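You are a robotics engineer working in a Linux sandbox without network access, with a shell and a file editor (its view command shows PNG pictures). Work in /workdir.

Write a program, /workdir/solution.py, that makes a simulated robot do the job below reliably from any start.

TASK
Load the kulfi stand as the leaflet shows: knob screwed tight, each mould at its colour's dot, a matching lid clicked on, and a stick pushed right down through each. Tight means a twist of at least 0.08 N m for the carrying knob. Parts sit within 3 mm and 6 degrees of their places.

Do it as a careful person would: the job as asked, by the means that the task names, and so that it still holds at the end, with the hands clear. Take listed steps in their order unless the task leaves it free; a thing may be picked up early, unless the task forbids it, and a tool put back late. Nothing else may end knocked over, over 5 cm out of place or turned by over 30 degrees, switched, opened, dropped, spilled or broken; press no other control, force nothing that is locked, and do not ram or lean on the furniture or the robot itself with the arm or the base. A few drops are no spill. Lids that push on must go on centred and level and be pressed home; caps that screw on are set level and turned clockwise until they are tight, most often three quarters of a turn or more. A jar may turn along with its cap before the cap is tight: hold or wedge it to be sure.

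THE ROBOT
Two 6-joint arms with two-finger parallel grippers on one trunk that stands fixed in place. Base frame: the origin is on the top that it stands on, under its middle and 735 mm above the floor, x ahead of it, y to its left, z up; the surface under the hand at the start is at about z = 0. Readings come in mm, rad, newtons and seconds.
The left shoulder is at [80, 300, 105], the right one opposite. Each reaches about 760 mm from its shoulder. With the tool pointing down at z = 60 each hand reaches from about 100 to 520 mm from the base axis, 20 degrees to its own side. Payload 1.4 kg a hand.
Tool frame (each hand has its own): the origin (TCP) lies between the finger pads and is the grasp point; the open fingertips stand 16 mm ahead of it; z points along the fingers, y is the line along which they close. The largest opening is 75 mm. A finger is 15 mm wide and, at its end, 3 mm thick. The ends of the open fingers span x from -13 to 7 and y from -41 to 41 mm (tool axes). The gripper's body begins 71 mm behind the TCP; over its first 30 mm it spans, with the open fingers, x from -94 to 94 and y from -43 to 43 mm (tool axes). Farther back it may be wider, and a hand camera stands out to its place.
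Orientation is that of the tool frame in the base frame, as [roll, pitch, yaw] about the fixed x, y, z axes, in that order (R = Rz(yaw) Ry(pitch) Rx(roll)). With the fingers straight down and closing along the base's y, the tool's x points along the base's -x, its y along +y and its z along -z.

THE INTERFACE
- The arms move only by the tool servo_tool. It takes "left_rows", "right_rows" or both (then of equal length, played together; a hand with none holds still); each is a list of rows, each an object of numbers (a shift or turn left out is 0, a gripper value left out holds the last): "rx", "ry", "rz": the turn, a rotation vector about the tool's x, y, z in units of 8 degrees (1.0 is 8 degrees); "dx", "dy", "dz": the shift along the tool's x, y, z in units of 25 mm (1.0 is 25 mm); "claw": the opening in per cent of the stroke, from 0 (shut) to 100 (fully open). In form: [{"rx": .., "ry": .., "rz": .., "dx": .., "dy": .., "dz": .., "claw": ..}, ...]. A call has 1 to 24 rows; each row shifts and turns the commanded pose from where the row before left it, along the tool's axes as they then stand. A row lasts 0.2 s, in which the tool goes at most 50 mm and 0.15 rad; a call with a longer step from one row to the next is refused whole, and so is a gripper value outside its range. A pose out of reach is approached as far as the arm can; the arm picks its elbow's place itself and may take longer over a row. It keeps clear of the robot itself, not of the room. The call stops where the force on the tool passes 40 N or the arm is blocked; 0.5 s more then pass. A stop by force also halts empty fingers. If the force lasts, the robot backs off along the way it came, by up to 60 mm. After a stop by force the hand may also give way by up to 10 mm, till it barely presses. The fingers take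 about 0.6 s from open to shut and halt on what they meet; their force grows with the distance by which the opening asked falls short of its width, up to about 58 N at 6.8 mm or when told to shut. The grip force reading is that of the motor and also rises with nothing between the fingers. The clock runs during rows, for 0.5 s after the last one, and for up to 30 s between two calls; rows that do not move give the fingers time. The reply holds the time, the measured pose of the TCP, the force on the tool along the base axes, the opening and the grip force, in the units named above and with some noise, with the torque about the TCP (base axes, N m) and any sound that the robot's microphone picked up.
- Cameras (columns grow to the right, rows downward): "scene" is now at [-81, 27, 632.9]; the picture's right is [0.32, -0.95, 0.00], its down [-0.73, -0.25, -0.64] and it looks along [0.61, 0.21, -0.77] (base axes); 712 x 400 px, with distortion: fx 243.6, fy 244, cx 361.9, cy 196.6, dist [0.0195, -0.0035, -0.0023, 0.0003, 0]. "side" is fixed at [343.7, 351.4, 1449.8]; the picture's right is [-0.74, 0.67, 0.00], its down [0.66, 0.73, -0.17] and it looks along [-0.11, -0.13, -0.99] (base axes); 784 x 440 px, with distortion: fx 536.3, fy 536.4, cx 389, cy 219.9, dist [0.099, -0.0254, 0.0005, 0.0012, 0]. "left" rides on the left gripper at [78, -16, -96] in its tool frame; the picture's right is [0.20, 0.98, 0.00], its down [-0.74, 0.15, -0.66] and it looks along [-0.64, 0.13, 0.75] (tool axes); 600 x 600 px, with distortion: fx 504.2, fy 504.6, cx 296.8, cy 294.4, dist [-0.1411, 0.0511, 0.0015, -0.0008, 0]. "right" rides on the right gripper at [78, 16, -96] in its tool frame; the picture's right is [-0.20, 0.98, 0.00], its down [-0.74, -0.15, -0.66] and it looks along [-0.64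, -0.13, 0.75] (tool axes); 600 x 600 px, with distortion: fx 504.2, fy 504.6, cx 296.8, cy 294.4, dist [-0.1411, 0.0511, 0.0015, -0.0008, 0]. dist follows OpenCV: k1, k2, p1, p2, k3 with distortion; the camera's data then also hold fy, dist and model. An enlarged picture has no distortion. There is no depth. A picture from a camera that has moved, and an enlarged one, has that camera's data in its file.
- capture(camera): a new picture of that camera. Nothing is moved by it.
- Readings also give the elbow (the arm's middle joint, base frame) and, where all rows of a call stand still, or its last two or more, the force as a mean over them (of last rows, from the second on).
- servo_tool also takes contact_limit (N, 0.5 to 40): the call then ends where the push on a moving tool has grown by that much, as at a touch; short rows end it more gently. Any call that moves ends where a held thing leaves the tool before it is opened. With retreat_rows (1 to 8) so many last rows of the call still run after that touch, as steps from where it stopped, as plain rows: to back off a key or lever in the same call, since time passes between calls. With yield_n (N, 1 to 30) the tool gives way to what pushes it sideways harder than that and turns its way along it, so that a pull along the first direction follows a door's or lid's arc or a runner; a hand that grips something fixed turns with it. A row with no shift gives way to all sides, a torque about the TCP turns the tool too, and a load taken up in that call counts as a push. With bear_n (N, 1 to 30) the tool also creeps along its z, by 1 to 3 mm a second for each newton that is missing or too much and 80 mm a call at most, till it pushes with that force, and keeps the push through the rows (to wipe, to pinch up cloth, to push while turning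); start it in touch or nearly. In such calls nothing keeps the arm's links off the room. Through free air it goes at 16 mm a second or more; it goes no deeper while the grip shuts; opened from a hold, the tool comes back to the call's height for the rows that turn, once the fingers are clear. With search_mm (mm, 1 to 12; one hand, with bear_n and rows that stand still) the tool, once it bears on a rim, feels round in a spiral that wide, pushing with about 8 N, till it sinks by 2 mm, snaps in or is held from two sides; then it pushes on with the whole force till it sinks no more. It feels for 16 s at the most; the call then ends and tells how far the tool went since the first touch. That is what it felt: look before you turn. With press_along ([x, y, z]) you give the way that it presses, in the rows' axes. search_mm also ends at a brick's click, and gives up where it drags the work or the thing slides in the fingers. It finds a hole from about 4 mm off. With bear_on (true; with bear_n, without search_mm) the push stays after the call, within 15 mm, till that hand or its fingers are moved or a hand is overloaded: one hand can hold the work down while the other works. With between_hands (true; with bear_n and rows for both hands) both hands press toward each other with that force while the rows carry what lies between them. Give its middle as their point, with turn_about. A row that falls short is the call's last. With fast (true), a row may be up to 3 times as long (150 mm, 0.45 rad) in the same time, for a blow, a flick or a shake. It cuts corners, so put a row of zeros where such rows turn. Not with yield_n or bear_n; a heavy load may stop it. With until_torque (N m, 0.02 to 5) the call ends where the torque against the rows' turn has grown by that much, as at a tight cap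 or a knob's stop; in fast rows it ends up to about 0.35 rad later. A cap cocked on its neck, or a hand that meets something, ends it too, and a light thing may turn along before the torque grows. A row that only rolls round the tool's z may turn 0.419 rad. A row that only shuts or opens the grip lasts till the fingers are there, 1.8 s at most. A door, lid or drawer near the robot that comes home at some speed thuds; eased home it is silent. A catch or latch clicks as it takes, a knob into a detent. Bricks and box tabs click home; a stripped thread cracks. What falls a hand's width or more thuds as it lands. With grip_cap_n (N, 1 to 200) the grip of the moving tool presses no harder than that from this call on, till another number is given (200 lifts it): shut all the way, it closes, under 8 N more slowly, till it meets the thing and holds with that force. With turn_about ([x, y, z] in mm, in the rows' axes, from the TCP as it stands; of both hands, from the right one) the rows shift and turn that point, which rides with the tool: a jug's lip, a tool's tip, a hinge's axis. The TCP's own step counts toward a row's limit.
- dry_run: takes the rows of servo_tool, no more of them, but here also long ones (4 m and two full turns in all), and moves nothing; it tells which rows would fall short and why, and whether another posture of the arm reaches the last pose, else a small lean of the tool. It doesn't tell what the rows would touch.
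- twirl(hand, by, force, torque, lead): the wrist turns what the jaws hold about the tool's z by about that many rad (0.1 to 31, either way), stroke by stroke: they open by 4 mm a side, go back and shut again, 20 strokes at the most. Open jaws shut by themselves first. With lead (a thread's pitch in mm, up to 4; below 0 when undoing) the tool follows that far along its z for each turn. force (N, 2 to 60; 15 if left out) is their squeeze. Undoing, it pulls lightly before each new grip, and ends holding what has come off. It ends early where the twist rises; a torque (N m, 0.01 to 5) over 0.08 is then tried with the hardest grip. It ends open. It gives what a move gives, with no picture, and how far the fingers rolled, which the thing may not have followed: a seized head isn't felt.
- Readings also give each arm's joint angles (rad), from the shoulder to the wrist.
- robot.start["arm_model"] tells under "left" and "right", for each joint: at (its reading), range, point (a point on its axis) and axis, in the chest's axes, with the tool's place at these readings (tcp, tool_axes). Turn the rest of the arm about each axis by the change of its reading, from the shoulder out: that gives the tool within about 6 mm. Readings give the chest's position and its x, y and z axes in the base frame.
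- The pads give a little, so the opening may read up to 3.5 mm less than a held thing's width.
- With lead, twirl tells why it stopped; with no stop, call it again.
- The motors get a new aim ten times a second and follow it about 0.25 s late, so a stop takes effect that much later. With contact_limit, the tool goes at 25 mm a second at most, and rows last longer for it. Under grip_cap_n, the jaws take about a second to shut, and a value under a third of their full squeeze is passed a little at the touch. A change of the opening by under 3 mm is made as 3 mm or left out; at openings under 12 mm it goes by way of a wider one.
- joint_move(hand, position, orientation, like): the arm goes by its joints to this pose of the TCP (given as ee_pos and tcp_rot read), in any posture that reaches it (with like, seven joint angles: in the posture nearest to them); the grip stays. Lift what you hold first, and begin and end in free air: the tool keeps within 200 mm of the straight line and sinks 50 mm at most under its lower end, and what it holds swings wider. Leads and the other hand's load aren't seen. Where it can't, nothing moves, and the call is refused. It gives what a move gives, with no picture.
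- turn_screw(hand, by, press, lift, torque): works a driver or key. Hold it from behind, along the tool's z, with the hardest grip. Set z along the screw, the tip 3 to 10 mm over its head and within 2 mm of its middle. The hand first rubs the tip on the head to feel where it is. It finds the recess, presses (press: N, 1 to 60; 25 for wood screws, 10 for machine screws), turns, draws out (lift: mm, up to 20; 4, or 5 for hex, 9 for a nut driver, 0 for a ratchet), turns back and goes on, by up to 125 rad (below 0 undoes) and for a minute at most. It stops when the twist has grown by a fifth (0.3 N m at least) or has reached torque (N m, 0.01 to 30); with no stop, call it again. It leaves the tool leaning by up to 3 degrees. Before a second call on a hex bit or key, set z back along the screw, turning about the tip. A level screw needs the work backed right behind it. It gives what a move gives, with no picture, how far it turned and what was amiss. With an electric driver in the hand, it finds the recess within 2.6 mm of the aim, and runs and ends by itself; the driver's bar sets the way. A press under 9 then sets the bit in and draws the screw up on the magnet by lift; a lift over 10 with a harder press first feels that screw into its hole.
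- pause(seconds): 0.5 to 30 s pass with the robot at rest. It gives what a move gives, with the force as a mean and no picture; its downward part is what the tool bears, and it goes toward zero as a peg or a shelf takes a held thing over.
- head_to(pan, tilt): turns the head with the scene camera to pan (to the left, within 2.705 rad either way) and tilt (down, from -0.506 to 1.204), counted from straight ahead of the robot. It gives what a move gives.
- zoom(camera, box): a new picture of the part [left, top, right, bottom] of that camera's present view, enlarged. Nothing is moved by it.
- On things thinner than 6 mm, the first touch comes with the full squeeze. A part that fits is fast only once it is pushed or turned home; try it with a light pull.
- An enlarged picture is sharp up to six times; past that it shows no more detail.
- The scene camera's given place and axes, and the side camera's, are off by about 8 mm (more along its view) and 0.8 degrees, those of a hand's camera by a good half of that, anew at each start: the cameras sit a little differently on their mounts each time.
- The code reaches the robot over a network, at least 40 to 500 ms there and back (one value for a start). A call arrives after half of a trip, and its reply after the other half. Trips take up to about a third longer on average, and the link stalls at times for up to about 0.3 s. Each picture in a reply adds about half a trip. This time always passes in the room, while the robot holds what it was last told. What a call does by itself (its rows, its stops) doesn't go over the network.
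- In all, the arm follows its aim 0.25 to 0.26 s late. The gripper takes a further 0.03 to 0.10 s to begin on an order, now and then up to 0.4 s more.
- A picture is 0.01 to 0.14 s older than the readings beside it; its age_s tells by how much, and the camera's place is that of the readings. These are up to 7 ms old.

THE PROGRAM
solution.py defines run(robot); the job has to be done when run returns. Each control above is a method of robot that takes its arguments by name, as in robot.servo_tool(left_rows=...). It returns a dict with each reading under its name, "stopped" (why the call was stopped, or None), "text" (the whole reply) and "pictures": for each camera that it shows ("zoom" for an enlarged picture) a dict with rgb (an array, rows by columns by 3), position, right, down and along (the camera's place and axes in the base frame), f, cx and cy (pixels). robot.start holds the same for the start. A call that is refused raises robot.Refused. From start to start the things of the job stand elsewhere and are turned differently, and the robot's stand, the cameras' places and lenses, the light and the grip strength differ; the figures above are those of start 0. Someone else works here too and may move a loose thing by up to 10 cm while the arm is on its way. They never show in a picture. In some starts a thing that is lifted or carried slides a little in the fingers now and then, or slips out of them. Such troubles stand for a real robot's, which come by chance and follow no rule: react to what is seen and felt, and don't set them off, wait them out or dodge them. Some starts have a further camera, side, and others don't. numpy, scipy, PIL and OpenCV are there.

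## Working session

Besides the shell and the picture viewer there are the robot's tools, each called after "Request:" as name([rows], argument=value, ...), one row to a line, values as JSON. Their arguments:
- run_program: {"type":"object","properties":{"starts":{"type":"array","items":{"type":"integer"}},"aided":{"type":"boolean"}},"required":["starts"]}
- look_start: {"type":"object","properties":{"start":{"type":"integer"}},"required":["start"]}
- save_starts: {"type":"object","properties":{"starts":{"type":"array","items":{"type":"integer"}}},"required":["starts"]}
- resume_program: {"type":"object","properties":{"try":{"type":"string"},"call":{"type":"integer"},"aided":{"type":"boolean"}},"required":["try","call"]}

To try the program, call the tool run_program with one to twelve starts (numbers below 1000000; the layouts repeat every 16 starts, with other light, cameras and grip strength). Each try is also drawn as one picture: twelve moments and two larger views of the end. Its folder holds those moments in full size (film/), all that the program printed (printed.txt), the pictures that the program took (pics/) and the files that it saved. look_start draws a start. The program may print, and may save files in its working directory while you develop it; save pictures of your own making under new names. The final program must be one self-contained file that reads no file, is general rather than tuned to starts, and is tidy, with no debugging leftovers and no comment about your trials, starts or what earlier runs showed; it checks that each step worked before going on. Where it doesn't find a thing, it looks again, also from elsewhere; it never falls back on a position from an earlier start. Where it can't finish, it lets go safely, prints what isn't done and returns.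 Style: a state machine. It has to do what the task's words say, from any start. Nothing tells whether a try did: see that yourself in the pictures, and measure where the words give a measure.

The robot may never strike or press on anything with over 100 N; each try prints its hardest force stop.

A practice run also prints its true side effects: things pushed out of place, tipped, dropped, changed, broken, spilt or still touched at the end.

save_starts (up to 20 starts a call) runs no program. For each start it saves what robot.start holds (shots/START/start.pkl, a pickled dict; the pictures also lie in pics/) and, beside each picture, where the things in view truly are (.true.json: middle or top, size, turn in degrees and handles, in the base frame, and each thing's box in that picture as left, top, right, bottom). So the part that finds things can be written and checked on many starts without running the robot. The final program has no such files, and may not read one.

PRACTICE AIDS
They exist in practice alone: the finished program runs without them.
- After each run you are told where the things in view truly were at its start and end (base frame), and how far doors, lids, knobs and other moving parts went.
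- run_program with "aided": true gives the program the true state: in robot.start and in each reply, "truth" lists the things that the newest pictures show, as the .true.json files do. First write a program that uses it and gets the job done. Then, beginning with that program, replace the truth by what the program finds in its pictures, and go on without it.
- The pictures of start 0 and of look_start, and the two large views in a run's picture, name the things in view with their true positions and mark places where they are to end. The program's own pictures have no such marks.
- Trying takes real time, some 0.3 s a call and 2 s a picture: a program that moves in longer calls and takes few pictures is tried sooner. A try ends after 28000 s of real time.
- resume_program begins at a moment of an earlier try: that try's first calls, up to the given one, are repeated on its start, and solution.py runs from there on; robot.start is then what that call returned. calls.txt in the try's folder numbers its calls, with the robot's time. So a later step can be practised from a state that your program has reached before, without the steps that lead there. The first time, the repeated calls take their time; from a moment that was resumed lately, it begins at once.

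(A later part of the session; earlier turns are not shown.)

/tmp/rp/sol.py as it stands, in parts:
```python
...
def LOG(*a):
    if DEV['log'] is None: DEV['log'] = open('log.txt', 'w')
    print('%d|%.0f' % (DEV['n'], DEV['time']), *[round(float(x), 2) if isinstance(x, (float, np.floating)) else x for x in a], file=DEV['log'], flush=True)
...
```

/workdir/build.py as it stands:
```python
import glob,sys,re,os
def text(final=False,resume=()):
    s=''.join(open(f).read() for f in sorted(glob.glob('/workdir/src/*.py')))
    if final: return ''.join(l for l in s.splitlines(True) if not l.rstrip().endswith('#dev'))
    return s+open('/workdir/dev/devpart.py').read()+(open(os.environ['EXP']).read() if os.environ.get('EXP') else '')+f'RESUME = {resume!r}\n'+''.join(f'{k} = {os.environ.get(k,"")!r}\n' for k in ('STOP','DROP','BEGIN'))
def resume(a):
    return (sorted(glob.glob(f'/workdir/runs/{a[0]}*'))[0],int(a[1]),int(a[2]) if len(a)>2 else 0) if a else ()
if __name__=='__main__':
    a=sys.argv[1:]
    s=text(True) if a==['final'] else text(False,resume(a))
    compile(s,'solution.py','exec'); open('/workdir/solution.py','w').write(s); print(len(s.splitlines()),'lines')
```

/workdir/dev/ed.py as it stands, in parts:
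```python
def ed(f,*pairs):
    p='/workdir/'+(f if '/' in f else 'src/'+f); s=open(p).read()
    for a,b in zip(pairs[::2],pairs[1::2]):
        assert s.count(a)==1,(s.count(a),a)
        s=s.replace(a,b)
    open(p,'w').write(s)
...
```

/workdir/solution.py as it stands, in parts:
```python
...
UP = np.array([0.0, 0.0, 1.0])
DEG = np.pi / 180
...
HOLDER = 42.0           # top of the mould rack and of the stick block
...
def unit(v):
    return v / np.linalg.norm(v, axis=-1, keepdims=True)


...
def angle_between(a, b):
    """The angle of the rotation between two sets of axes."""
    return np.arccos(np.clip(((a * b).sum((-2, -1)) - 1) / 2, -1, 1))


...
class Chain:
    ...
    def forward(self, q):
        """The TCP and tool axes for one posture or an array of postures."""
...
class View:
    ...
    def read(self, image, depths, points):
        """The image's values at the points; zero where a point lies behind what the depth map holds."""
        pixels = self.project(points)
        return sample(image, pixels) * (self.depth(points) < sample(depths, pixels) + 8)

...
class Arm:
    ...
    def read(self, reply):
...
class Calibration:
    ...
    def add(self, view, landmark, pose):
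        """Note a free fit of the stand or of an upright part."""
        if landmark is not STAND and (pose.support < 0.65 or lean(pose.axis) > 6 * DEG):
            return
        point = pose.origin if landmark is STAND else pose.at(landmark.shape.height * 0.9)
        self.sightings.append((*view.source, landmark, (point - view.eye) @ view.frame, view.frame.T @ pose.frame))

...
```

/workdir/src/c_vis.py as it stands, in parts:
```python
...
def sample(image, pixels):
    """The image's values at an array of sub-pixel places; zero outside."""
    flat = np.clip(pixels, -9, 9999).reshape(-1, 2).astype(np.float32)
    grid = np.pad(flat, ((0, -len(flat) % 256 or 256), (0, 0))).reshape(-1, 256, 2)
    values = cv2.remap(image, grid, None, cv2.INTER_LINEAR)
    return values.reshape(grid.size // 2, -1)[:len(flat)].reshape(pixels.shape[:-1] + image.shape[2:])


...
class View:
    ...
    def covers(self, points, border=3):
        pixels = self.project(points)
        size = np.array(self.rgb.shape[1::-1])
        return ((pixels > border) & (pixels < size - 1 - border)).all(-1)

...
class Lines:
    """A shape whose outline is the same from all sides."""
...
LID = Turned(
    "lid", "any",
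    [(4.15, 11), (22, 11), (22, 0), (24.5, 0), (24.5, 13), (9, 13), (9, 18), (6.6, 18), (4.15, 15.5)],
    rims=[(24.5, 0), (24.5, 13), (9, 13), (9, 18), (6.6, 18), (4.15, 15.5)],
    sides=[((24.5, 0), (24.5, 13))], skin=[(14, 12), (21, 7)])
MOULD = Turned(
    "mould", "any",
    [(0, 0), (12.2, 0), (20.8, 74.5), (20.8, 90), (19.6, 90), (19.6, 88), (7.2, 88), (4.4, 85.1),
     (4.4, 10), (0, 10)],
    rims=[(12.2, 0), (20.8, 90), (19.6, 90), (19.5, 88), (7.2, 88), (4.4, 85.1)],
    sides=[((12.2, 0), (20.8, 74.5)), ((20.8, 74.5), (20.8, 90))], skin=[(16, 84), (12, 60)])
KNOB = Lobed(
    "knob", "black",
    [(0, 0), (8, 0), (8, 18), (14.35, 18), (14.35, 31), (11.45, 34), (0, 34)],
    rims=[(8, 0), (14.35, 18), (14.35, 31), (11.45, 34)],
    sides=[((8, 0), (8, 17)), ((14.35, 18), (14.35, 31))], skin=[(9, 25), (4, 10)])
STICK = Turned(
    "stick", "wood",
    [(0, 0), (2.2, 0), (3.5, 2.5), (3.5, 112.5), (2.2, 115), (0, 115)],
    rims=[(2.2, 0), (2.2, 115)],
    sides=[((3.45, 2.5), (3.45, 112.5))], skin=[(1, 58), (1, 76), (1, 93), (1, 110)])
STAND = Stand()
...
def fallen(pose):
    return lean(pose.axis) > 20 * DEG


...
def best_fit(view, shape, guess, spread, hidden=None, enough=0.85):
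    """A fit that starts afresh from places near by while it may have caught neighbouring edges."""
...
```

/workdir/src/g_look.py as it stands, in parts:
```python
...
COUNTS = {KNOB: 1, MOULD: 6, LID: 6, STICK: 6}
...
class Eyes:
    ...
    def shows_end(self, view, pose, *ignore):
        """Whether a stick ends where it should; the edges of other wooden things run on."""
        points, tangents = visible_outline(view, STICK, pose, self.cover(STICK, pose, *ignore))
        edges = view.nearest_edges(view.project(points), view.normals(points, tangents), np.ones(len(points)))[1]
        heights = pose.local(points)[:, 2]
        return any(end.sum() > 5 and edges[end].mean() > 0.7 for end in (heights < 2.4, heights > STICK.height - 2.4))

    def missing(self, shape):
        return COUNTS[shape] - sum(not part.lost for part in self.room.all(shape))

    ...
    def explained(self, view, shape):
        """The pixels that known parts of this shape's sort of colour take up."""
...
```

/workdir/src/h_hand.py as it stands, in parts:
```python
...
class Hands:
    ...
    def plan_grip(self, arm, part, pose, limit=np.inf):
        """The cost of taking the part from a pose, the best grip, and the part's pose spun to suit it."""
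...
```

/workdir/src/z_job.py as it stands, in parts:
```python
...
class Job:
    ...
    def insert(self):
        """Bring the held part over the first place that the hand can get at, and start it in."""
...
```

```bash
cd /workdir && for spec in c_vis:91 e_arm:173 e_arm:342 f_cal:89 g_look:11 g_look:55 g_look:56 g_look:65 g_look:222 g_look:295 g_look:308 g_look:386 h_hand:36 h_hand:106 z_job:79 z_job:83 z_job:172; do f=${spec%%:*}; n=${spec##*:}; echo "--- $f $n"; sed -n "$((n-2)),$((n+2))p" src/$f.py; done
```

```text
--- c_vis 91
            for name, (middle, width, palest, darkest) in TINTS.items():
                off = np.abs(np.abs(np.abs(hue - middle) - 180) - 180)
                masks[name] = np.clip((width - off) / 6, 0, 1) * np.clip((saturation - palest) / 0.12, 0, 1) * (value > darkest)
            self.masks = {name: (mask * 255).astype(np.uint8) for name, mask in masks.items()}
        return self.masks[colour] / np.float32(255)
--- e_arm 173
        upper = elbow - shoulder
        share = (((hand - shoulder) * upper).sum(-1) / (upper * upper).sum(-1)).clip(0, 1)[..., None]
        own = np.linalg.norm([hand - shoulder - share * upper, (np.abs(hand - self.chain.base) - self.FOOT).clip(0)], axis=-1)
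        free[:, :len(radii)] = np.minimum(free[:, :len(radii)], own.min(0) - 38)
        return (free - sizes).min(1)
--- e_arm 342
                    return
            LOG('settle', off, angle_between(frame, axes) / DEG)  #dev
            if np.hypot(off[0], off[1]) < within and abs(off[2]) < 2 * within and angle_between(frame, axes) < 1.2 * DEG:
                return
            self.nudge(tcp, frame)
--- f_cal 89
            part.pose = upright(foot)
        self.room.stand = Pose(feet[-1], axes)
        LOG('calib n', len(self.sightings), 'rms', np.sqrt(np.mean(misses(solution.x)[bounds[-1]:] ** 2)), 'stand', feet[-1], *[np.r_[e[:9] / DEG, e[9:]].round(1) if len(e) > 6 else '' for e in errors.values()], 'levels', feet[:-1, 2].round(1))  #dev


--- g_look 11
        levels = (0, BOARD) if shape is LID else (BOARD,) if shape is STICK else (BOARD, 0)
        return [(np.eye(3), level + shape.height / 2) for level in levels]
    tilt, height, count = {LID: (25, 19, 8), MOULD: (83.5, 22, 24), KNOB: (72, 17, 16), STICK: (90, HOLDER + 3.5, 48)}[shape]
    ways = [(tilt, height, count)] + [(5, BOARD + STICK.height / 2, 8)] * (shape is STICK)
    return [(turn(heading(angle) * tilt * DEG), height)
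--- g_look 55
                rotation = turn(UP * yaw * DEG)
                guess = Pose(room.stand.origin - rotation @ room.stand.origin, rotation)
                whole = best_fit(view, Lines(lines.values(), point), guess, (2.5, 1.5, 0.05 * DEG, 0.4 * DEG), enough=0.6)
                moves = {thing: best_fit(view, piece, whole, (1, 0.4, (0.05 if thing is STAND else 0.3) * DEG, 0.1 * DEG), enough=0.6)
                         for thing, piece in pieces.items()}
--- g_look 56
                guess = Pose(room.stand.origin - rotation @ room.stand.origin, rotation)
                whole = best_fit(view, Lines(lines.values(), point), guess, (2.5, 1.5, 0.05 * DEG, 0.4 * DEG), enough=0.6)
                moves = {thing: best_fit(view, piece, whole, (1, 0.4, (0.05 if thing is STAND else 0.3) * DEG, 0.1 * DEG), enough=0.6)
                         for thing, piece in pieces.items()}
                support = sizes @ [move.support for move in moves.values()] / (sizes.sum() + 20)
--- g_look 65
        if support < 0.33:
            raise Trouble("the stand is not as it was")
        SHOW(view, [(Lines(lines.values(), point), whole)], f'register {support:.2f} yaw {whole.frame[1, 0] / DEG:.2f}', None, upright((0, 0, 0)))  #dev
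        moves = {thing: move for thing, move in moves.items() if move.support > min(0.5, support)}
        rest = [move.world(pieces[thing].points) - whole.world(pieces[thing].points) for thing, move in moves.items()]
--- g_look 222
            cells = cells[self.room.distance(cells + 20 * UP, [STAND, *self.room.parts]) < 0]
        masks = [self.unexplained(view, shape, shape.colour) for view in views]
        steep = [np.flatnonzero(view.covers(cells + 25 * UP, -60) & (unit(view.eye - cells)[:, 2] > 0.5)) for view in views]
        for frame, height in resting_ways(shape, usual) if len(cells) else ():
            origin = UP * height - frame @ shape.middle
--- g_look 295
            if fallen(found) and sample(self.unexplained(view, shape, "wood", found.origin), core).mean() > 0.55:
                return found
            return found if found.support > 0.72 and sample(self.explained(view, shape), core[4:]).mean() < 0.55 else None
        return found if found.support > 0.62 else None

--- g_look 308
            witnesses = {other: found for other in views if (found := self.witness(other, part))}
            count = len({tuple(np.round(other.eye / 20)) for other in witnesses})
            if shape is STICK and not (fallen(pose) and count > 2 or any(self.shows_end(*w) for w in witnesses.items())):
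                continue
            SHOW(view, [(shape, pose)], f'discover {part} {count}', self.cover(shape, pose))  #dev
--- g_look 386
        cost += np.abs(heights - height) / 2
        cost += 90 * (np.linalg.norm(tcp + lens - Pose(*arm.pose).world(arm.mount.origin), axis=1) < 30)
        unseen = [shape.height for shape in COUNTS if self.missing(shape) > 0 and (shape is not STICK or arm.hand == "right")]
        able = np.flatnonzero((slack > 0.06) & (heights > BOARD + max(unseen, default=0) + 35) & (sights[:, 2] < -0.3))
        able = able[np.argsort(cost[able])][:800]
--- h_hand 36
        cost = (AWKWARD + 25 * rank + 8 * (depth - depths[0]) + 6 * min(usual.play - play, 10)
                + (300 * regrips or max(tilt - 40, 0)))
        found.append(replace(usual, height=height, width=width, pad=(0, 0, depth), play=play, tilt=side * tilt, cost=cost))
    return sorted(found, key=lambda grip: grip.cost)

--- h_hand 106
                cost += 3 * (12 - arm.sight(tcp, frames, point, [part])).clip(0, 15)
                if floor == 0:
                    tips = tcp[:, None] + np.array([[0, 1, 0], [0, -1, 0]]) * (opening / 2 + 2) @ frames.transpose(0, 2, 1)
                    cost += 6 * (10 - self.room.elbow_room(tips).min(1).clip(0, 10))
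            if cost.min() < best[0]:
--- z_job 79

    def urgency(self, part):
        """A sort key that puts first what is held, has not failed, is half fitted, is easy to reach, or is in the way."""
        middle = part.pose.world(part.shape.middle)
        cramped = any(gap(middle, arm.chain.base) < 125 for arm in self.arms)
--- z_job 83
        cramped = any(gap(middle, arm.chain.base) < 125 for arm in self.arms)
        in_the_way = gap(middle, self.room.stand.origin) < 105 or lean(part.pose.axis) > 35 * DEG
        return part not in (self.left.load, self.right.load), part.setbacks // 2, part.ring is None, cramped, not in_the_way

    def taker(self, part):
--- z_job 172
        for arm, shapes, places in (
                (self.left, (LID, MOULD), ((-40, 210, 0), (-15, 270, 25), (-10, 160, -50), (15, 260, -25),
                                           (35, 290, 20), (55, 170, 45), (65, 210, -20), (10, 220, 60), (-45, 130, -60))),
                (self.right, (KNOB,), ((38, 370, -30), (38, 370, 20), (-10, 190, -45), (-10, 250, 10), (-15, 200, 50),
                                       (-15, 150, 80), (10, 150, -80)))):
```

```bash
cd /workdir && cat dev/ed.py; python3 -m pyflakes solution.py 2>&1 | head; python3 - <<'E'
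import ast,re
s=open('/workdir/solution.py').read()
t=ast.parse(s)
names=set()
for n in ast.walk(t):
    if isinstance(n,(ast.FunctionDef,ast.ClassDef)): names.add(n.name)
    if isinstance(n,ast.Assign):
        for tg in n.targets:
            for m in ast.walk(tg):
                if isinstance(m,ast.Name): names.add(m.id)
                if isinstance(m,ast.Attribute): names.add(m.attr)
    if isinstance(n,ast.AnnAssign) and isinstance(n.target,ast.Name): names.add(n.target.id)
    if isinstance(n,(ast.Import,ast.ImportFrom)):
        for a in n.names: names.add((a.asname or a.name).split('.')[0])
    if isinstance(n,ast.arg): names.add(n.arg)
for n in sorted(names):
    if len(re.findall(r'\b'+re.escape(n)+r'\b',s))<2: print('once',n)
# unused args / locals
for n in ast.walk(t):
    if isinstance(n,ast.FunctionDef):
        loads={m.id for m in ast.walk(n) if isinstance(m,ast.Name) and isinstance(m.ctx,ast.Load)}
        stores={m.id for m in ast.walk(n) if isinstance(m,ast.Name) and isinstance(m.ctx,ast.Store)}
        args={a.arg for a in n.args.args+n.args.kwonlyargs}|({n.args.kwarg.arg} if n.args.kwarg else set())
        un=(stores|args)-loads-{'self','_'}
        if un: print(n.name,un)
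attrs_l={m.attr for m in ast.walk(t) if isinstance(m,ast.Attribute) and isinstance(m.ctx,ast.Load)}
attrs_s={m.attr for m in ast.walk(t) if isinstance(m,ast.Attribute) and isinstance(m.ctx,ast.Store)}
print('attrs never read',attrs_s-attrs_l)
E
```

```text
def ed(f,*pairs):
    p='/workdir/'+(f if '/' in f else 'src/'+f); s=open(p).read()
    for a,b in zip(pairs[::2],pairs[1::2]):
        assert s.count(a)==1,(s.count(a),a)
        s=s.replace(a,b)
    open(p,'w').write(s)
def between(f,a,b,new):
    p='/workdir/'+(f if '/' in f else 'src/'+f); s=open(p).read(); i=s.index(a); j=s.index(b,i) if b else len(s)
    open(p,'w').write(s[:i]+new+s[j:])
python3.13: No module named pyflakes
once __str__
bulge {'points'}
outline {'eye'}
route {'frame', 'tcp'}
take {'cost'}
attrs never read set()
```

```bash
cd /workdir && grep -n -A14 "def bulge\|def outline" src/*.py | head -120; grep -n -A22 "def route" src/e_arm.py; grep -n "cost" src/h_hand.py src/z_job.py | head -30; grep -n "height" src/c_vis.py | head -40; grep -n "options" src/*.py
```

```text
src/c_vis.py:172:    def bulge(self, points):
src/c_vis.py-173-        """The factors by which the real surface lies out from the round one."""
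src/c_vis.py-174-        return 1.0
src/c_vis.py-175-
src/c_vis.py-176-    def distance(self, x, y, z):
src/c_vis.py-177-        """Roughly how far points in the part's frame are from it."""
src/c_vis.py-178-        radius = np.interp(z, *self.envelope)
src/c_vis.py-179-        return np.maximum(np.hypot(x, y) - radius - 0.5, np.abs(z - self.height / 2) - self.height / 2)
src/c_vis.py-180-
src/c_vis.py-181-    def contains(self, points):
src/c_vis.py-182-        points = points / self.bulge(points)
src/c_vis.py-183-        row = np.clip(points[..., 2] * 10 + 10.5, 0, self.solid.shape[0] - 1).astype(int)
src/c_vis.py-184-        column = np.minimum(np.hypot(points[..., 0], points[..., 1]) * 10 + 0.5, self.solid.shape[1] - 1)
src/c_vis.py-185-        return self.solid[row, column.astype(int)] > 0
src/c_vis.py-186-
src/c_vis.py:187:    def outline(self, eye):
src/c_vis.py-188-        """Points and tangents of the rims and silhouettes seen from eye, in the part's frame."""
src/c_vis.py-189-        points, tangents = [self.points], [self.tangents]
src/c_vis.py-190-        for (r0, h0), (r1, h1) in self.sides:
src/c_vis.py-191-            cosine = (r0 + (r1 - r0) / (h1 - h0) * (eye[2] - h0)) / max(np.hypot(eye[0], eye[1]), 1e-6)
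src/c_vis.py-192-            count = max(4, int((h1 - h0) / 2))
src/c_vis.py-193-            for sign in (-1, 1) if abs(cosine) < 1 else ():
src/c_vis.py-194-                out = heading(np.arctan2(eye[1], eye[0]) + sign * np.arccos(cosine))
src/c_vis.py-195-                start, run = out * r0 + UP * h0, out * (r1 - r0) + UP * (h1 - h0)
src/c_vis.py-196-                line = start + np.outer((np.arange(count) + 0.5) / count, run)
src/c_vis.py-197-                points.append(line * self.bulge(line))
src/c_vis.py-198-                tangents.append(np.tile(unit(run), (count, 1)))
src/c_vis.py-199-        points, tangents = np.vstack(points), np.vstack(tangents)
src/c_vis.py-200-        rays = points[:, None] + unit(eye - points)[:, None] * np.geomspace(0.6, 110, 24)[:, None]
src/c_vis.py-201-        seen = ~self.contains(rays).any(1)
--
src/c_vis.py:210:    def bulge(self, points):
src/c_vis.py-211-        wave = np.cos(8 * np.arctan2(points[..., 1:2], points[..., :1])) * (points[..., 2:] > 17.5)
src/c_vis.py-212-        return 1 + wave * [0.049, 0.049, 0]
src/c_vis.py-213-
src/c_vis.py-214-
src/c_vis.py-215-class Lines:
src/c_vis.py-216-    """A shape whose outline is the same from all sides."""
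src/c_vis.py-217-
src/c_vis.py-218-    name = "lines"  #dev
src/c_vis.py-219-    spins = (0.0,)
src/c_vis.py-220-
src/c_vis.py-221-    def __init__(self, lines, middle=(0, 0, 0)):
src/c_vis.py-222-        self.points, self.tangents = (np.vstack(part) for part in zip(*lines))
src/c_vis.py-223-        self.middle = np.array(middle, float)
src/c_vis.py-224-
src/c_vis.py:225:    def outline(self, eye):
src/c_vis.py-226-        return self.points, self.tangents
src/c_vis.py-227-
src/c_vis.py-228-
src/c_vis.py-229-class Stand(Lines):
src/c_vis.py-230-    """The stand's deck: six dots and six rings, about the point where the post leaves it."""
src/c_vis.py-231-
src/c_vis.py-232-    COLOURS = FLAVOURS * 2
src/c_vis.py-233-    radius, height = 94.0, POST_TOP - DECK
src/c_vis.py-234-
src/c_vis.py-235-    def __init__(self):
src/c_vis.py-236-        spokes = heading(np.arange(6) * np.pi / 3)
src/c_vis.py-237-        self.dots, self.rings = spokes * DOT_CIRCLE, spokes * RING_CIRCLE
src/c_vis.py-238-        circles = [circle(9.45, 0, 36, dot) for dot in self.dots]
src/c_vis.py-239-        circles += [circle(r, -0.5, 30, ring) for ring in self.rings for r in (19.3, 25.5)]
192:    def route(self, goal, opening, margin=10.0):
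193-        """Postures that lead to the goal on straight lines in joint space, clear of everything."""
194-        start = self.posture
195-        ends = np.array([start, goal])
196-        room_at_ends = self.clearance(ends, opening)
197-
198-        def passable(a, b):
199-            line = np.linspace(a, b, 3 + int(self.effort(a, b) / 9))
200-            from_ends = self.effort(line[:, None], ends)
201-            needed = np.minimum(room_at_ends - 0.7 + from_ends / 15, margin).min(1)
202-            if (self.leeway(line) < np.minimum(from_ends.min(1) - 60, 60)).any():
203-                return False
204-            return all((self.clearance(line[part], opening) > needed[part]).all()
205-                       for part in (slice(1, None, 4), slice(None)))
206-
207-        if passable(start, goal):
208-            return [goal]
209-        tcp, frame = self.chain.forward(ends)
210-        share = self.random.choice([0, 0, 0.25, 0.5, 0.75, 1, 1], (500, 1))
211-        between, axes = self.chain.forward(start + share * (goal - start))
212-        scale = self.random.uniform(0, 1, (500, 1))
213-        places = between + self.random.normal(0, 70, (500, 3)) * scale ** 2 * [1, 1, 0]
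214-        places[:, 2] += self.random.uniform(10, 150, 500)
src/h_hand.py:15:    cost: float = 0.0
src/h_hand.py:23:AWKWARD = 200           # the least cost of a grip that serves to pick a part up, but not to fit it
src/h_hand.py:29:    found = [replace(usual, tilt=tilt, cost=8 * rank) for rank, tilt in enumerate(tilts)]
src/h_hand.py:34:        cost = (AWKWARD + 25 * rank + 8 * (depth - depths[0]) + 6 * min(usual.play - play, 10)
src/h_hand.py:36:        found.append(replace(usual, height=height, width=width, pad=(0, 0, depth), play=play, tilt=side * tilt, cost=cost))
src/h_hand.py:37:    return sorted(found, key=lambda grip: grip.cost)
src/h_hand.py:71:        """A cost for coming down on each tool pose from rise above it; infinite where it can't be done.
src/h_hand.py:73:        After setbacks with the part the costs are shaken, so that the next try goes another way.
src/h_hand.py:75:        cost = arm.random.uniform(0, 40 * min(part.setbacks, 3), len(tcp))
src/h_hand.py:84:        cost += np.interp(free, [-5, 1, 14], [900, 65, 0]) + np.interp(slack, [-0.1, 0, 0.12], [180, 30, 0])
src/h_hand.py:85:        cost += arm.effort(postures[-1], arm.posture) / 60 + np.abs(postures[0][:, 5]) * 8
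src/h_hand.py:86:        return np.where(free > -5, cost, np.inf)
src/h_hand.py:89:        """The cost of taking the part from a pose, the best grip, and the part's pose spun to suit it."""
src/h_hand.py:96:            cost = grip.cost + 200 * np.abs(frames[:, 2, 1])
src/h_hand.py:97:            spins = np.flatnonzero((cost < best[0]) & (frames[:, 2, 2] < -0.5) & (np.abs(frames[:, 2, 1]) < 0.65))
src/h_hand.py:102:            cost = cost[spins] + self.rate(arm, part, tcp, frames, grip.hover, opening, [part], floor)
src/h_hand.py:103:            if cost.min() < best[0]:
src/h_hand.py:104:                cost += 3 * (12 - arm.sight(tcp, frames, point, [part])).clip(0, 15)
src/h_hand.py:107:                    cost += 6 * (10 - self.room.elbow_room(tips).min(1).clip(0, 10))
src/h_hand.py:108:            if cost.min() < best[0]:
src/h_hand.py:109:                best = cost.min(), grip, Pose(pose.origin, pose.frame @ SPINS[spins[cost.argmin()]])
src/h_hand.py:133:            cost, grip, expected = self.plan_grip(arm, part, part.pose)
src/h_hand.py:134:            LOG('plan_grip', str(part), 'cost', cost, grip and (grip.height, grip.pad[2], grip.tilt, grip.play))  #dev
src/h_hand.py:197:        """The cost of bringing the held part down on a pose, and the posture at hover above it."""
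src/h_hand.py:200:        cost = self.rate(arm, arm.load, tcp, frames, hover, arm.grip.width + 12, ignore, 0.0)
src/h_hand.py:203:            cost += 2.5 * (18 - arm.sight(tcp + UP * rise, frames, point, [STAND, *ignore])).clip(0, 25)
src/h_hand.py:204:        cost += 400 * np.abs(frames[:, 2, 1])
src/h_hand.py:205:        return cost.min(), arm.postures(tcp[cost.argmin()] + UP * hover, frames[cost.argmin()])[0]
src/h_hand.py:306:                cost, posture = self.plan_bring(arm, way, 20, [])
src/h_hand.py:307:                if tilt > 45 and cost < best[0]:
140:def circle(radius, height, count, centre=(0, 0, 0)):
143:    return heading(angles) * radius + UP * height + centre, heading(angles + np.pi / 2)
157:        self.radius, self.height = np.max(section, 0)
158:        self.middle, self.envelope = UP * self.height / 2, np.vstack(sides).T[::-1]
167:        solid = np.zeros((int(self.height * 10) + 21, int(self.radius * 10) + 11), np.uint8)
179:        return np.maximum(np.hypot(x, y) - radius - 0.5, np.abs(z - self.height / 2) - self.height / 2)
233:    radius, height = 94.0, POST_TOP - DECK
240:        super().__init__(circles + [circle(41.8, 0, 36), circle(93.7, -45, 48), circle(1.8, self.height, 12)])
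247:                  (out - 42, level), (out - 5, z - self.height)]
300:    def at(self, height):
301:        return self.origin + self.axis * height
303:    def raised(self, height):
304:        return Pose(self.origin + UP * height, self.frame)
329:    return Pose(pose.at(shape.height), pose.frame * [1, -1, -1], pose.support)
404:    lengths, (x, y, height) = np.arange(-40, 45, 0.25), pose.local(view.eye)
410:    extra = lengths[first + 3 + steps[first:first + 6].argmax()] - 2.2 * abs(height) / np.hypot(x, y)
416:        tip = view.eye + (pose.at(-extra) - view.eye) * (height + extra * share) / (height + extra)
src/c_vis.py:413:    options = []
src/c_vis.py:419:        options.append((found.support - 0.05 * abs(share - (extra > (10 if touched else 2))), found))
src/c_vis.py:420:    return max(options, key=lambda option: option[0])[1]
src/e_arm.py:262:    def servo(self, rows, **options):
src/e_arm.py:265:            self.read(self.robot.servo_tool(**{f"{self.hand}_rows": rows[first:first + 24]}, **options))
src/e_arm.py:297:    def slide(self, tcp, frame, step=15.0, arc=0.12, **options):
src/e_arm.py:305:        return self.servo(self.rows(line, step, arc), **options)
src/e_arm.py:354:    def push(self, direction, force, **options):
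src/e_arm.py:357:        self.servo([{"dz": 0.0}] * 8, bear_n=force, press_along=way, **options)
src/e_arm.py:367:    def jaws(self, opening, **options):
src/e_arm.py:368:        self.servo([{"claw": 100 * min(opening / self.STROKE, 1)}], **options)
src/z_job.py:205:            options = [part for ring in rings for part in parts if self.suits(part, ring)]
src/z_job.py:206:            if options:
src/z_job.py:207:                self.part = min(options, key=self.urgency)
```

```bash
cd /workdir && sed -n 209,226p src/e_arm.py; sed -n 128,140p src/h_hand.py; grep -n "\.push(" src/*.py; sed -n 352,366p src/e_arm.py
```

```text
        tcp, frame = self.chain.forward(ends)
        share = self.random.choice([0, 0, 0.25, 0.5, 0.75, 1, 1], (500, 1))
        between, axes = self.chain.forward(start + share * (goal - start))
        scale = self.random.uniform(0, 1, (500, 1))
        places = between + self.random.normal(0, 70, (500, 3)) * scale ** 2 * [1, 1, 0]
        places[:, 2] += self.random.uniform(10, 150, 500)
        outward = np.cross(unit((places - self.chain.base) * [1, 1, 0]), UP)
        vias, slack = self.postures(places, turn(outward * scale * 25 * DEG) @ axes)
        vias = vias[slack > 0.03]
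        vias = vias[self.clearance(vias, opening) > margin]
        vias = vias[np.argsort(self.effort(start, vias) + self.effort(vias, goal))][:140]
        near_start, near_goal = [], []
        for via in vias:
            leaves, arrives = passable(start, via), passable(via, goal)
            if leaves and arrives:
                return [via, goal]
            pairs = [(via, b) for b in near_goal] * leaves + [(a, via) for a in near_start] * arrives
            for a, b in sorted(pairs, key=lambda pair: -min(self.chain.forward(np.array(pair))[0][:, 2]))[:3]:
        part.pose = pose or part.pose
        return pose is not None

    def take(self, arm, part, lift=True):
        for _ in range(8):
            cost, grip, expected = self.plan_grip(arm, part, part.pose)
            LOG('plan_grip', str(part), 'cost', cost, grip and (grip.height, grip.pad[2], grip.tilt, grip.play))  #dev
            if grip is None:
                raise Trouble(f"the {arm.hand} hand cannot get at the {part}")
            part.pose = expected
            arm.travel(arm.postures(*over(*tool_for(grip.hold, expected), grip.hover))[0], grip.width + grip.play)
            self.sight(arm, part, 20, self.eyes.resting(part, 6))
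            if gap(part.pose.origin, expected.origin) < 8 and arm.allows(*tool_for(grip.hold, part.pose)):
src/z_job.py:289:            lid.home = arm.push(-self.room.stand.axis, force) or lid.home
src/z_job.py:307:        arm.push(-seat.axis, 13)
            raise Trouble(f"the {self.hand} arm was stopped")

    def push(self, direction, force, **options):
        """Press in a direction with this force and ease off again; returns whether something snapped."""
        way = [float(value) for value in direction @ self.pose[1]]
        self.servo([{"dz": 0.0}] * 8, bear_n=force, press_along=way, **options)
        heard = self.reply["text"].partition("heard:")[2]
        self.ease_off(direction)
        return "snap" in heard or "click" in heard

    def ease_off(self, direction):
        """End the push of the soft joints: a stop at a touch brings their aim back to where the tool is."""
        step = dict(zip(("dx", "dy", "dz"), map(float, direction @ self.pose[1] * 1.5 / 25)))
        self.servo([step] * 4, contact_limit=0.5)
```

```bash
cd /workdir && cp -r src /tmp/src_before_tidy && python3 - <<'E'
import sys; sys.path.insert(0,'dev')
from ed import *
ed('c_vis.py',
"""                masks[name] = np.clip((width - off) / 6, 0, 1) * np.clip((saturation - palest) / 0.12, 0, 1) * (value > darkest)
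""","""                vivid = np.clip((saturation - palest) / 0.12, 0, 1) * (value > darkest)
                masks[name] = np.clip((width - off) / 6, 0, 1) * vivid
""")
ed('e_arm.py',
"""        own = np.linalg.norm([hand - shoulder - share * upper, (np.abs(hand - self.chain.base) - self.FOOT).clip(0)], axis=-1)
""","""        from_foot = (np.abs(hand - self.chain.base) - self.FOOT).clip(0)
        own = np.linalg.norm([hand - shoulder - share * upper, from_foot], axis=-1)
""",
"""            if np.hypot(off[0], off[1]) < within and abs(off[2]) < 2 * within and angle_between(frame, axes) < 1.2 * DEG:
""","""            if max(np.hypot(off[0], off[1]), abs(off[2]) / 2) < within and angle_between(frame, axes) < 1.2 * DEG:
""",
"""        tcp, frame = self.chain.forward(ends)
""","",
"def push(self, direction, force, **options):","def push(self, direction, force):",
"press_along=way, **options)","press_along=way)")
ed('g_look.py',
"""    tilt, height, count = {LID: (25, 19, 8), MOULD: (83.5, 22, 24), KNOB: (72, 17, 16), STICK: (90, HOLDER + 3.5, 48)}[shape]
""","""    lying = {LID: (25, 19, 8), MOULD: (83.5, 22, 24), KNOB: (72, 17, 16), STICK: (90, HOLDER + 3.5, 48)}
    tilt, height, count = lying[shape]
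""",
"""                whole = best_fit(view, Lines(lines.values(), point), guess, (2.5, 1.5, 0.05 * DEG, 0.4 * DEG), enough=0.6)
                moves = {thing: best_fit(view, piece, whole, (1, 0.4, (0.05 if thing is STAND else 0.3) * DEG, 0.1 * DEG), enough=0.6)
                         for thing, piece in pieces.items()}
""","""                leeway = (2.5, 1.5, 0.05 * DEG, 0.4 * DEG)
                whole = best_fit(view, Lines(lines.values(), point), guess, leeway, enough=0.6)
                moves = {}
                for thing, piece in pieces.items():
                    leeway = (1, 0.4, (0.05 if thing is STAND else 0.3) * DEG, 0.1 * DEG)
                    moves[thing] = best_fit(view, piece, whole, leeway, enough=0.6)
""",
"""        steep = [np.flatnonzero(view.covers(cells + 25 * UP, -60) & (unit(view.eye - cells)[:, 2] > 0.5)) for view in views]
""","""        steep = [np.flatnonzero(view.covers(cells + 25 * UP, -60) & (unit(view.eye - cells)[:, 2] > 0.5))
                 for view in views]
""",
"""            return found if found.support > 0.72 and sample(self.explained(view, shape), core[4:]).mean() < 0.55 else None
""","""            taken = found.support <= 0.72 or sample(self.explained(view, shape), core[4:]).mean() >= 0.55
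            return None if taken else found
""",
"""            if shape is STICK and not (fallen(pose) and count > 2 or any(self.shows_end(*w) for w in witnesses.items())):
""","""            ends = (self.shows_end(other, found) for other, found in witnesses.items())
            if shape is STICK and not (fallen(pose) and count > 2 or any(ends)):
""",
"""        unseen = [shape.height for shape in COUNTS if self.missing(shape) > 0 and (shape is not STICK or arm.hand == "right")]
""","""        unseen = [shape.height for shape in COUNTS
                  if self.missing(shape) > 0 and (shape is not STICK or arm.hand == "right")]
""")
ed('h_hand.py',
"""        found.append(replace(usual, height=height, width=width, pad=(0, 0, depth), play=play, tilt=side * tilt, cost=cost))
""","""        found.append(replace(usual, height=height, width=width, pad=(0, 0, depth), play=play, tilt=side * tilt,
                             cost=cost))
""",
"""                    tips = tcp[:, None] + np.array([[0, 1, 0], [0, -1, 0]]) * (opening / 2 + 2) @ frames.transpose(0, 2, 1)
""","""                    tips = tcp[:, None] + frames[:, None, :, 1] * np.array([[1], [-1]]) * (opening / 2 + 2)
""",
"""            cost, grip, expected = self.plan_grip(arm, part, part.pose)
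            LOG('plan_grip', str(part), 'cost', cost, grip and""","""            _, grip, expected = self.plan_grip(arm, part, part.pose)
            LOG('plan_grip', str(part), 'cost', _, grip and""")
ed('z_job.py',
'''        """A sort key that puts first what is held, has not failed, is half fitted, is easy to reach, or is in the way."""
''','''        """A sort key. First comes what is held, has not failed, is half fitted, is easy to reach, is in the way."""
''',
"""        return part not in (self.left.load, self.right.load), part.setbacks // 2, part.ring is None, cramped, not in_the_way
""","""        held = part in (self.left.load, self.right.load)
        return not held, part.setbacks // 2, part.ring is None, cramped, not in_the_way
""",
"""((-40, 210, 0), (-15, 270, 25), (-10, 160, -50), (15, 260, -25),
                                           (35, 290, 20), (55, 170, 45), (65, 210, -20), (10, 220, 60), (-45, 130, -60))),
""","""((-40, 210, 0), (-15, 270, 25), (-10, 160, -50), (15, 260, -25),
                                           (35, 290, 20), (55, 170, 45), (65, 210, -20), (10, 220, 60),
                                           (-45, 130, -60))),
""")
E
python3 build.py final && awk 'length>120 {print FNR": "$0}' solution.py; grep -n -B8 -A10 "taken = found" src/g_look.py; grep -n "leeway" src/g_look.py src/c_vis.py | head; grep -n "def best_fit" -A6 src/c_vis.py; grep -n "STAND.height\|Stand.height\|self.height" src/*.py | head
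```

```text
2352 lines
292-            return None
293-        found = self.measure(view, part, 5, (2, 1.5, 1 * DEG))
294-        if not found or np.linalg.norm(found.world(shape.middle) - pose.world(shape.middle)) > 8:
295-            return None
296-        if shape is STICK:
297-            core = view.project(found.at(np.c_[10:111:10]))
298-            if fallen(found) and sample(self.unexplained(view, shape, "wood", found.origin), core).mean() > 0.55:
299-                return found
300:            taken = found.support <= 0.72 or sample(self.explained(view, shape), core[4:]).mean() >= 0.55
301-            return None if taken else found
302-        return found if found.support > 0.62 else None
303-
304-    def discover(self, shape, leads, views, needed=2):
305-        """Add the leads that are borne out from enough places; returns where others may lie."""
306-        hints = []
307-        while self.missing(shape) > 0 and (lead := next(leads, None)):
308-            pose, view, spread = lead
309-            part = Part(shape, self.colour(view, shape, pose), pose)
310-            if not part.colour or self.taken(view, shape, pose):
src/g_look.py:56:                leeway = (2.5, 1.5, 0.05 * DEG, 0.4 * DEG)
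src/g_look.py:57:                whole = best_fit(view, Lines(lines.values(), point), guess, leeway, enough=0.6)
src/g_look.py:60:                    leeway = (1, 0.4, (0.05 if thing is STAND else 0.3) * DEG, 0.1 * DEG)
src/g_look.py:61:                    moves[thing] = best_fit(view, piece, whole, leeway, enough=0.6)
387:def best_fit(view, shape, guess, spread, hidden=None, enough=0.85):
388-    """A fit that starts afresh from places near by while it may have caught neighbouring edges."""
389-    starts = [Pose(guess.origin, guess.frame @ turn(UP * spin)) for spin in shape.spins]
390-    best = max((fit([view], shape, start, spread, hidden) for start in starts), key=lambda p: p.support)
391-    outward = best.world(shape.middle) - view.eye
392-    for nudge in (view.frame[:, 1] * 1.4, outward * 0.04, view.frame[:, 0] * 1.4):
393-        for origin in (best.origin + nudge, best.origin - nudge):
src/c_vis.py:158:        self.radius, self.height = np.max(section, 0)
src/c_vis.py:159:        self.middle, self.envelope = UP * self.height / 2, np.vstack(sides).T[::-1]
src/c_vis.py:168:        solid = np.zeros((int(self.height * 10) + 21, int(self.radius * 10) + 11), np.uint8)
src/c_vis.py:180:        return np.maximum(np.hypot(x, y) - radius - 0.5, np.abs(z - self.height / 2) - self.height / 2)
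src/c_vis.py:241:        super().__init__(circles + [circle(41.8, 0, 36), circle(93.7, -45, 48), circle(1.8, self.height, 12)])
src/c_vis.py:248:                  (out - 42, level), (out - 5, z - self.height)]
src/h_hand.py:20:        return Pose(self.pad - axes[:, 2] * self.height, axes)
```

```bash
cd /workdir && python3 - <<'E'
import sys; sys.path.insert(0,'dev')
from ed import *
ed('g_look.py',
"""            taken = found.support <= 0.72 or sample(self.explained(view, shape), core[4:]).mean() >= 0.55
            return None if taken else found
""","""            if found.support <= 0.72 or sample(self.explained(view, shape), core[4:]).mean() >= 0.55:
                return None
""",
"""                leeway = (2.5, 1.5, 0.05 * DEG, 0.4 * DEG)
                whole = best_fit(view, Lines(lines.values(), point), guess, leeway, enough=0.6)
""","""                spread = (2.5, 1.5, 0.05 * DEG, 0.4 * DEG)
                whole = best_fit(view, Lines(lines.values(), point), guess, spread, enough=0.6)
""",
"""                    leeway = (1, 0.4, (0.05 if thing is STAND else 0.3) * DEG, 0.1 * DEG)
                    moves[thing] = best_fit(view, piece, whole, leeway, enough=0.6)
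""","""                    spread = (1, 0.4, (0.05 if thing is STAND else 0.3) * DEG, 0.1 * DEG)
                    moves[thing] = best_fit(view, piece, whole, spread, enough=0.6)
""")
E
sed -n 34,80p src/g_look.py; python3 build.py
```

```text
        pose = find_stand(view, centre, radius)
        if pose and self.room.stand and pose.frame[:, 0] @ self.room.stand.frame[:, 0] < 0:
            pose.frame = pose.frame @ turn(UP * np.pi)
        SHOW(view, [(STAND, pose)], 'stand')  #dev
        return pose

    def register(self, arm, point, size=170):
        """Measure the stand with all that is fitted in it from where the hand is now; returns the view.

        The joints have some play, so only what one picture shows is exactly placed against each other.
        The parts have some play in the stand too, so each is then fitted by itself.
        """
        room, view = self.room, arm.look(point, size)
        things = [(STAND, STAND, room.stand)] + [(part, part.shape, part.pose) for part in room.parts if part.done]
        lines = {thing: visible_outline(view, shape, pose, room.cover(thing)) for thing, shape, pose in things}
        pieces = {thing: Lines([line], line[0].mean(0)) for thing, line in lines.items() if len(line[0]) > 20}
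        sizes = np.array([len(piece.points) for piece in pieces.values()])
        best = 0.0, None, None
        for yaw in (0, -4, 4, -8, 8, -12, -16, -20, -25):
            if best[0] < (0.55 if abs(yaw) < 5 else 0.45):
                rotation = turn(UP * yaw * DEG)
                guess = Pose(room.stand.origin - rotation @ room.stand.origin, rotation)
                spread = (2.5, 1.5, 0.05 * DEG, 0.4 * DEG)
                whole = best_fit(view, Lines(lines.values(), point), guess, spread, enough=0.6)
                moves = {}
                for thing, piece in pieces.items():
                    spread = (1, 0.4, (0.05 if thing is STAND else 0.3) * DEG, 0.1 * DEG)
                    moves[thing] = best_fit(view, piece, whole, spread, enough=0.6)
                support = sizes @ [move.support for move in moves.values()] / (sizes.sum() + 20)
                support -= 0.008 * angle_between(whole.frame, np.eye(3)) / DEG
                best = max(best, (support, whole, moves), key=lambda found: found[0])
        support, whole, moves = best
        DEV['reg'] = support, whole and whole.support  #dev
        if support < 0.33:
            raise Trouble("the stand is not as it was")
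        SHOW(view, [(Lines(lines.values(), point), whole)], f'register {support:.2f} yaw {whole.frame[1, 0] / DEG:.2f}', None, upright((0, 0, 0)))  #dev
        moves = {thing: move for thing, move in moves.items() if move.support > min(0.5, support)}
        rest = [move.world(pieces[thing].points) - whole.world(pieces[thing].points) for thing, move in moves.items()]
        room.shift_stand(replace(whole, origin=whole.origin + np.vstack(rest).mean(0)), moves)
        return view

    def relocate(self):
        """Look from the head whether the stand has been moved."""
        room = self.room
        view = self.head.look(room.stand.origin, 420)
        pose = self.stand_in(view, room.stand.origin, 130)
        if pose and (gap(pose.origin, room.stand.origin) > 6 or angle_between(pose.frame, room.stand.frame) > 5 * DEG):
2514 lines
```

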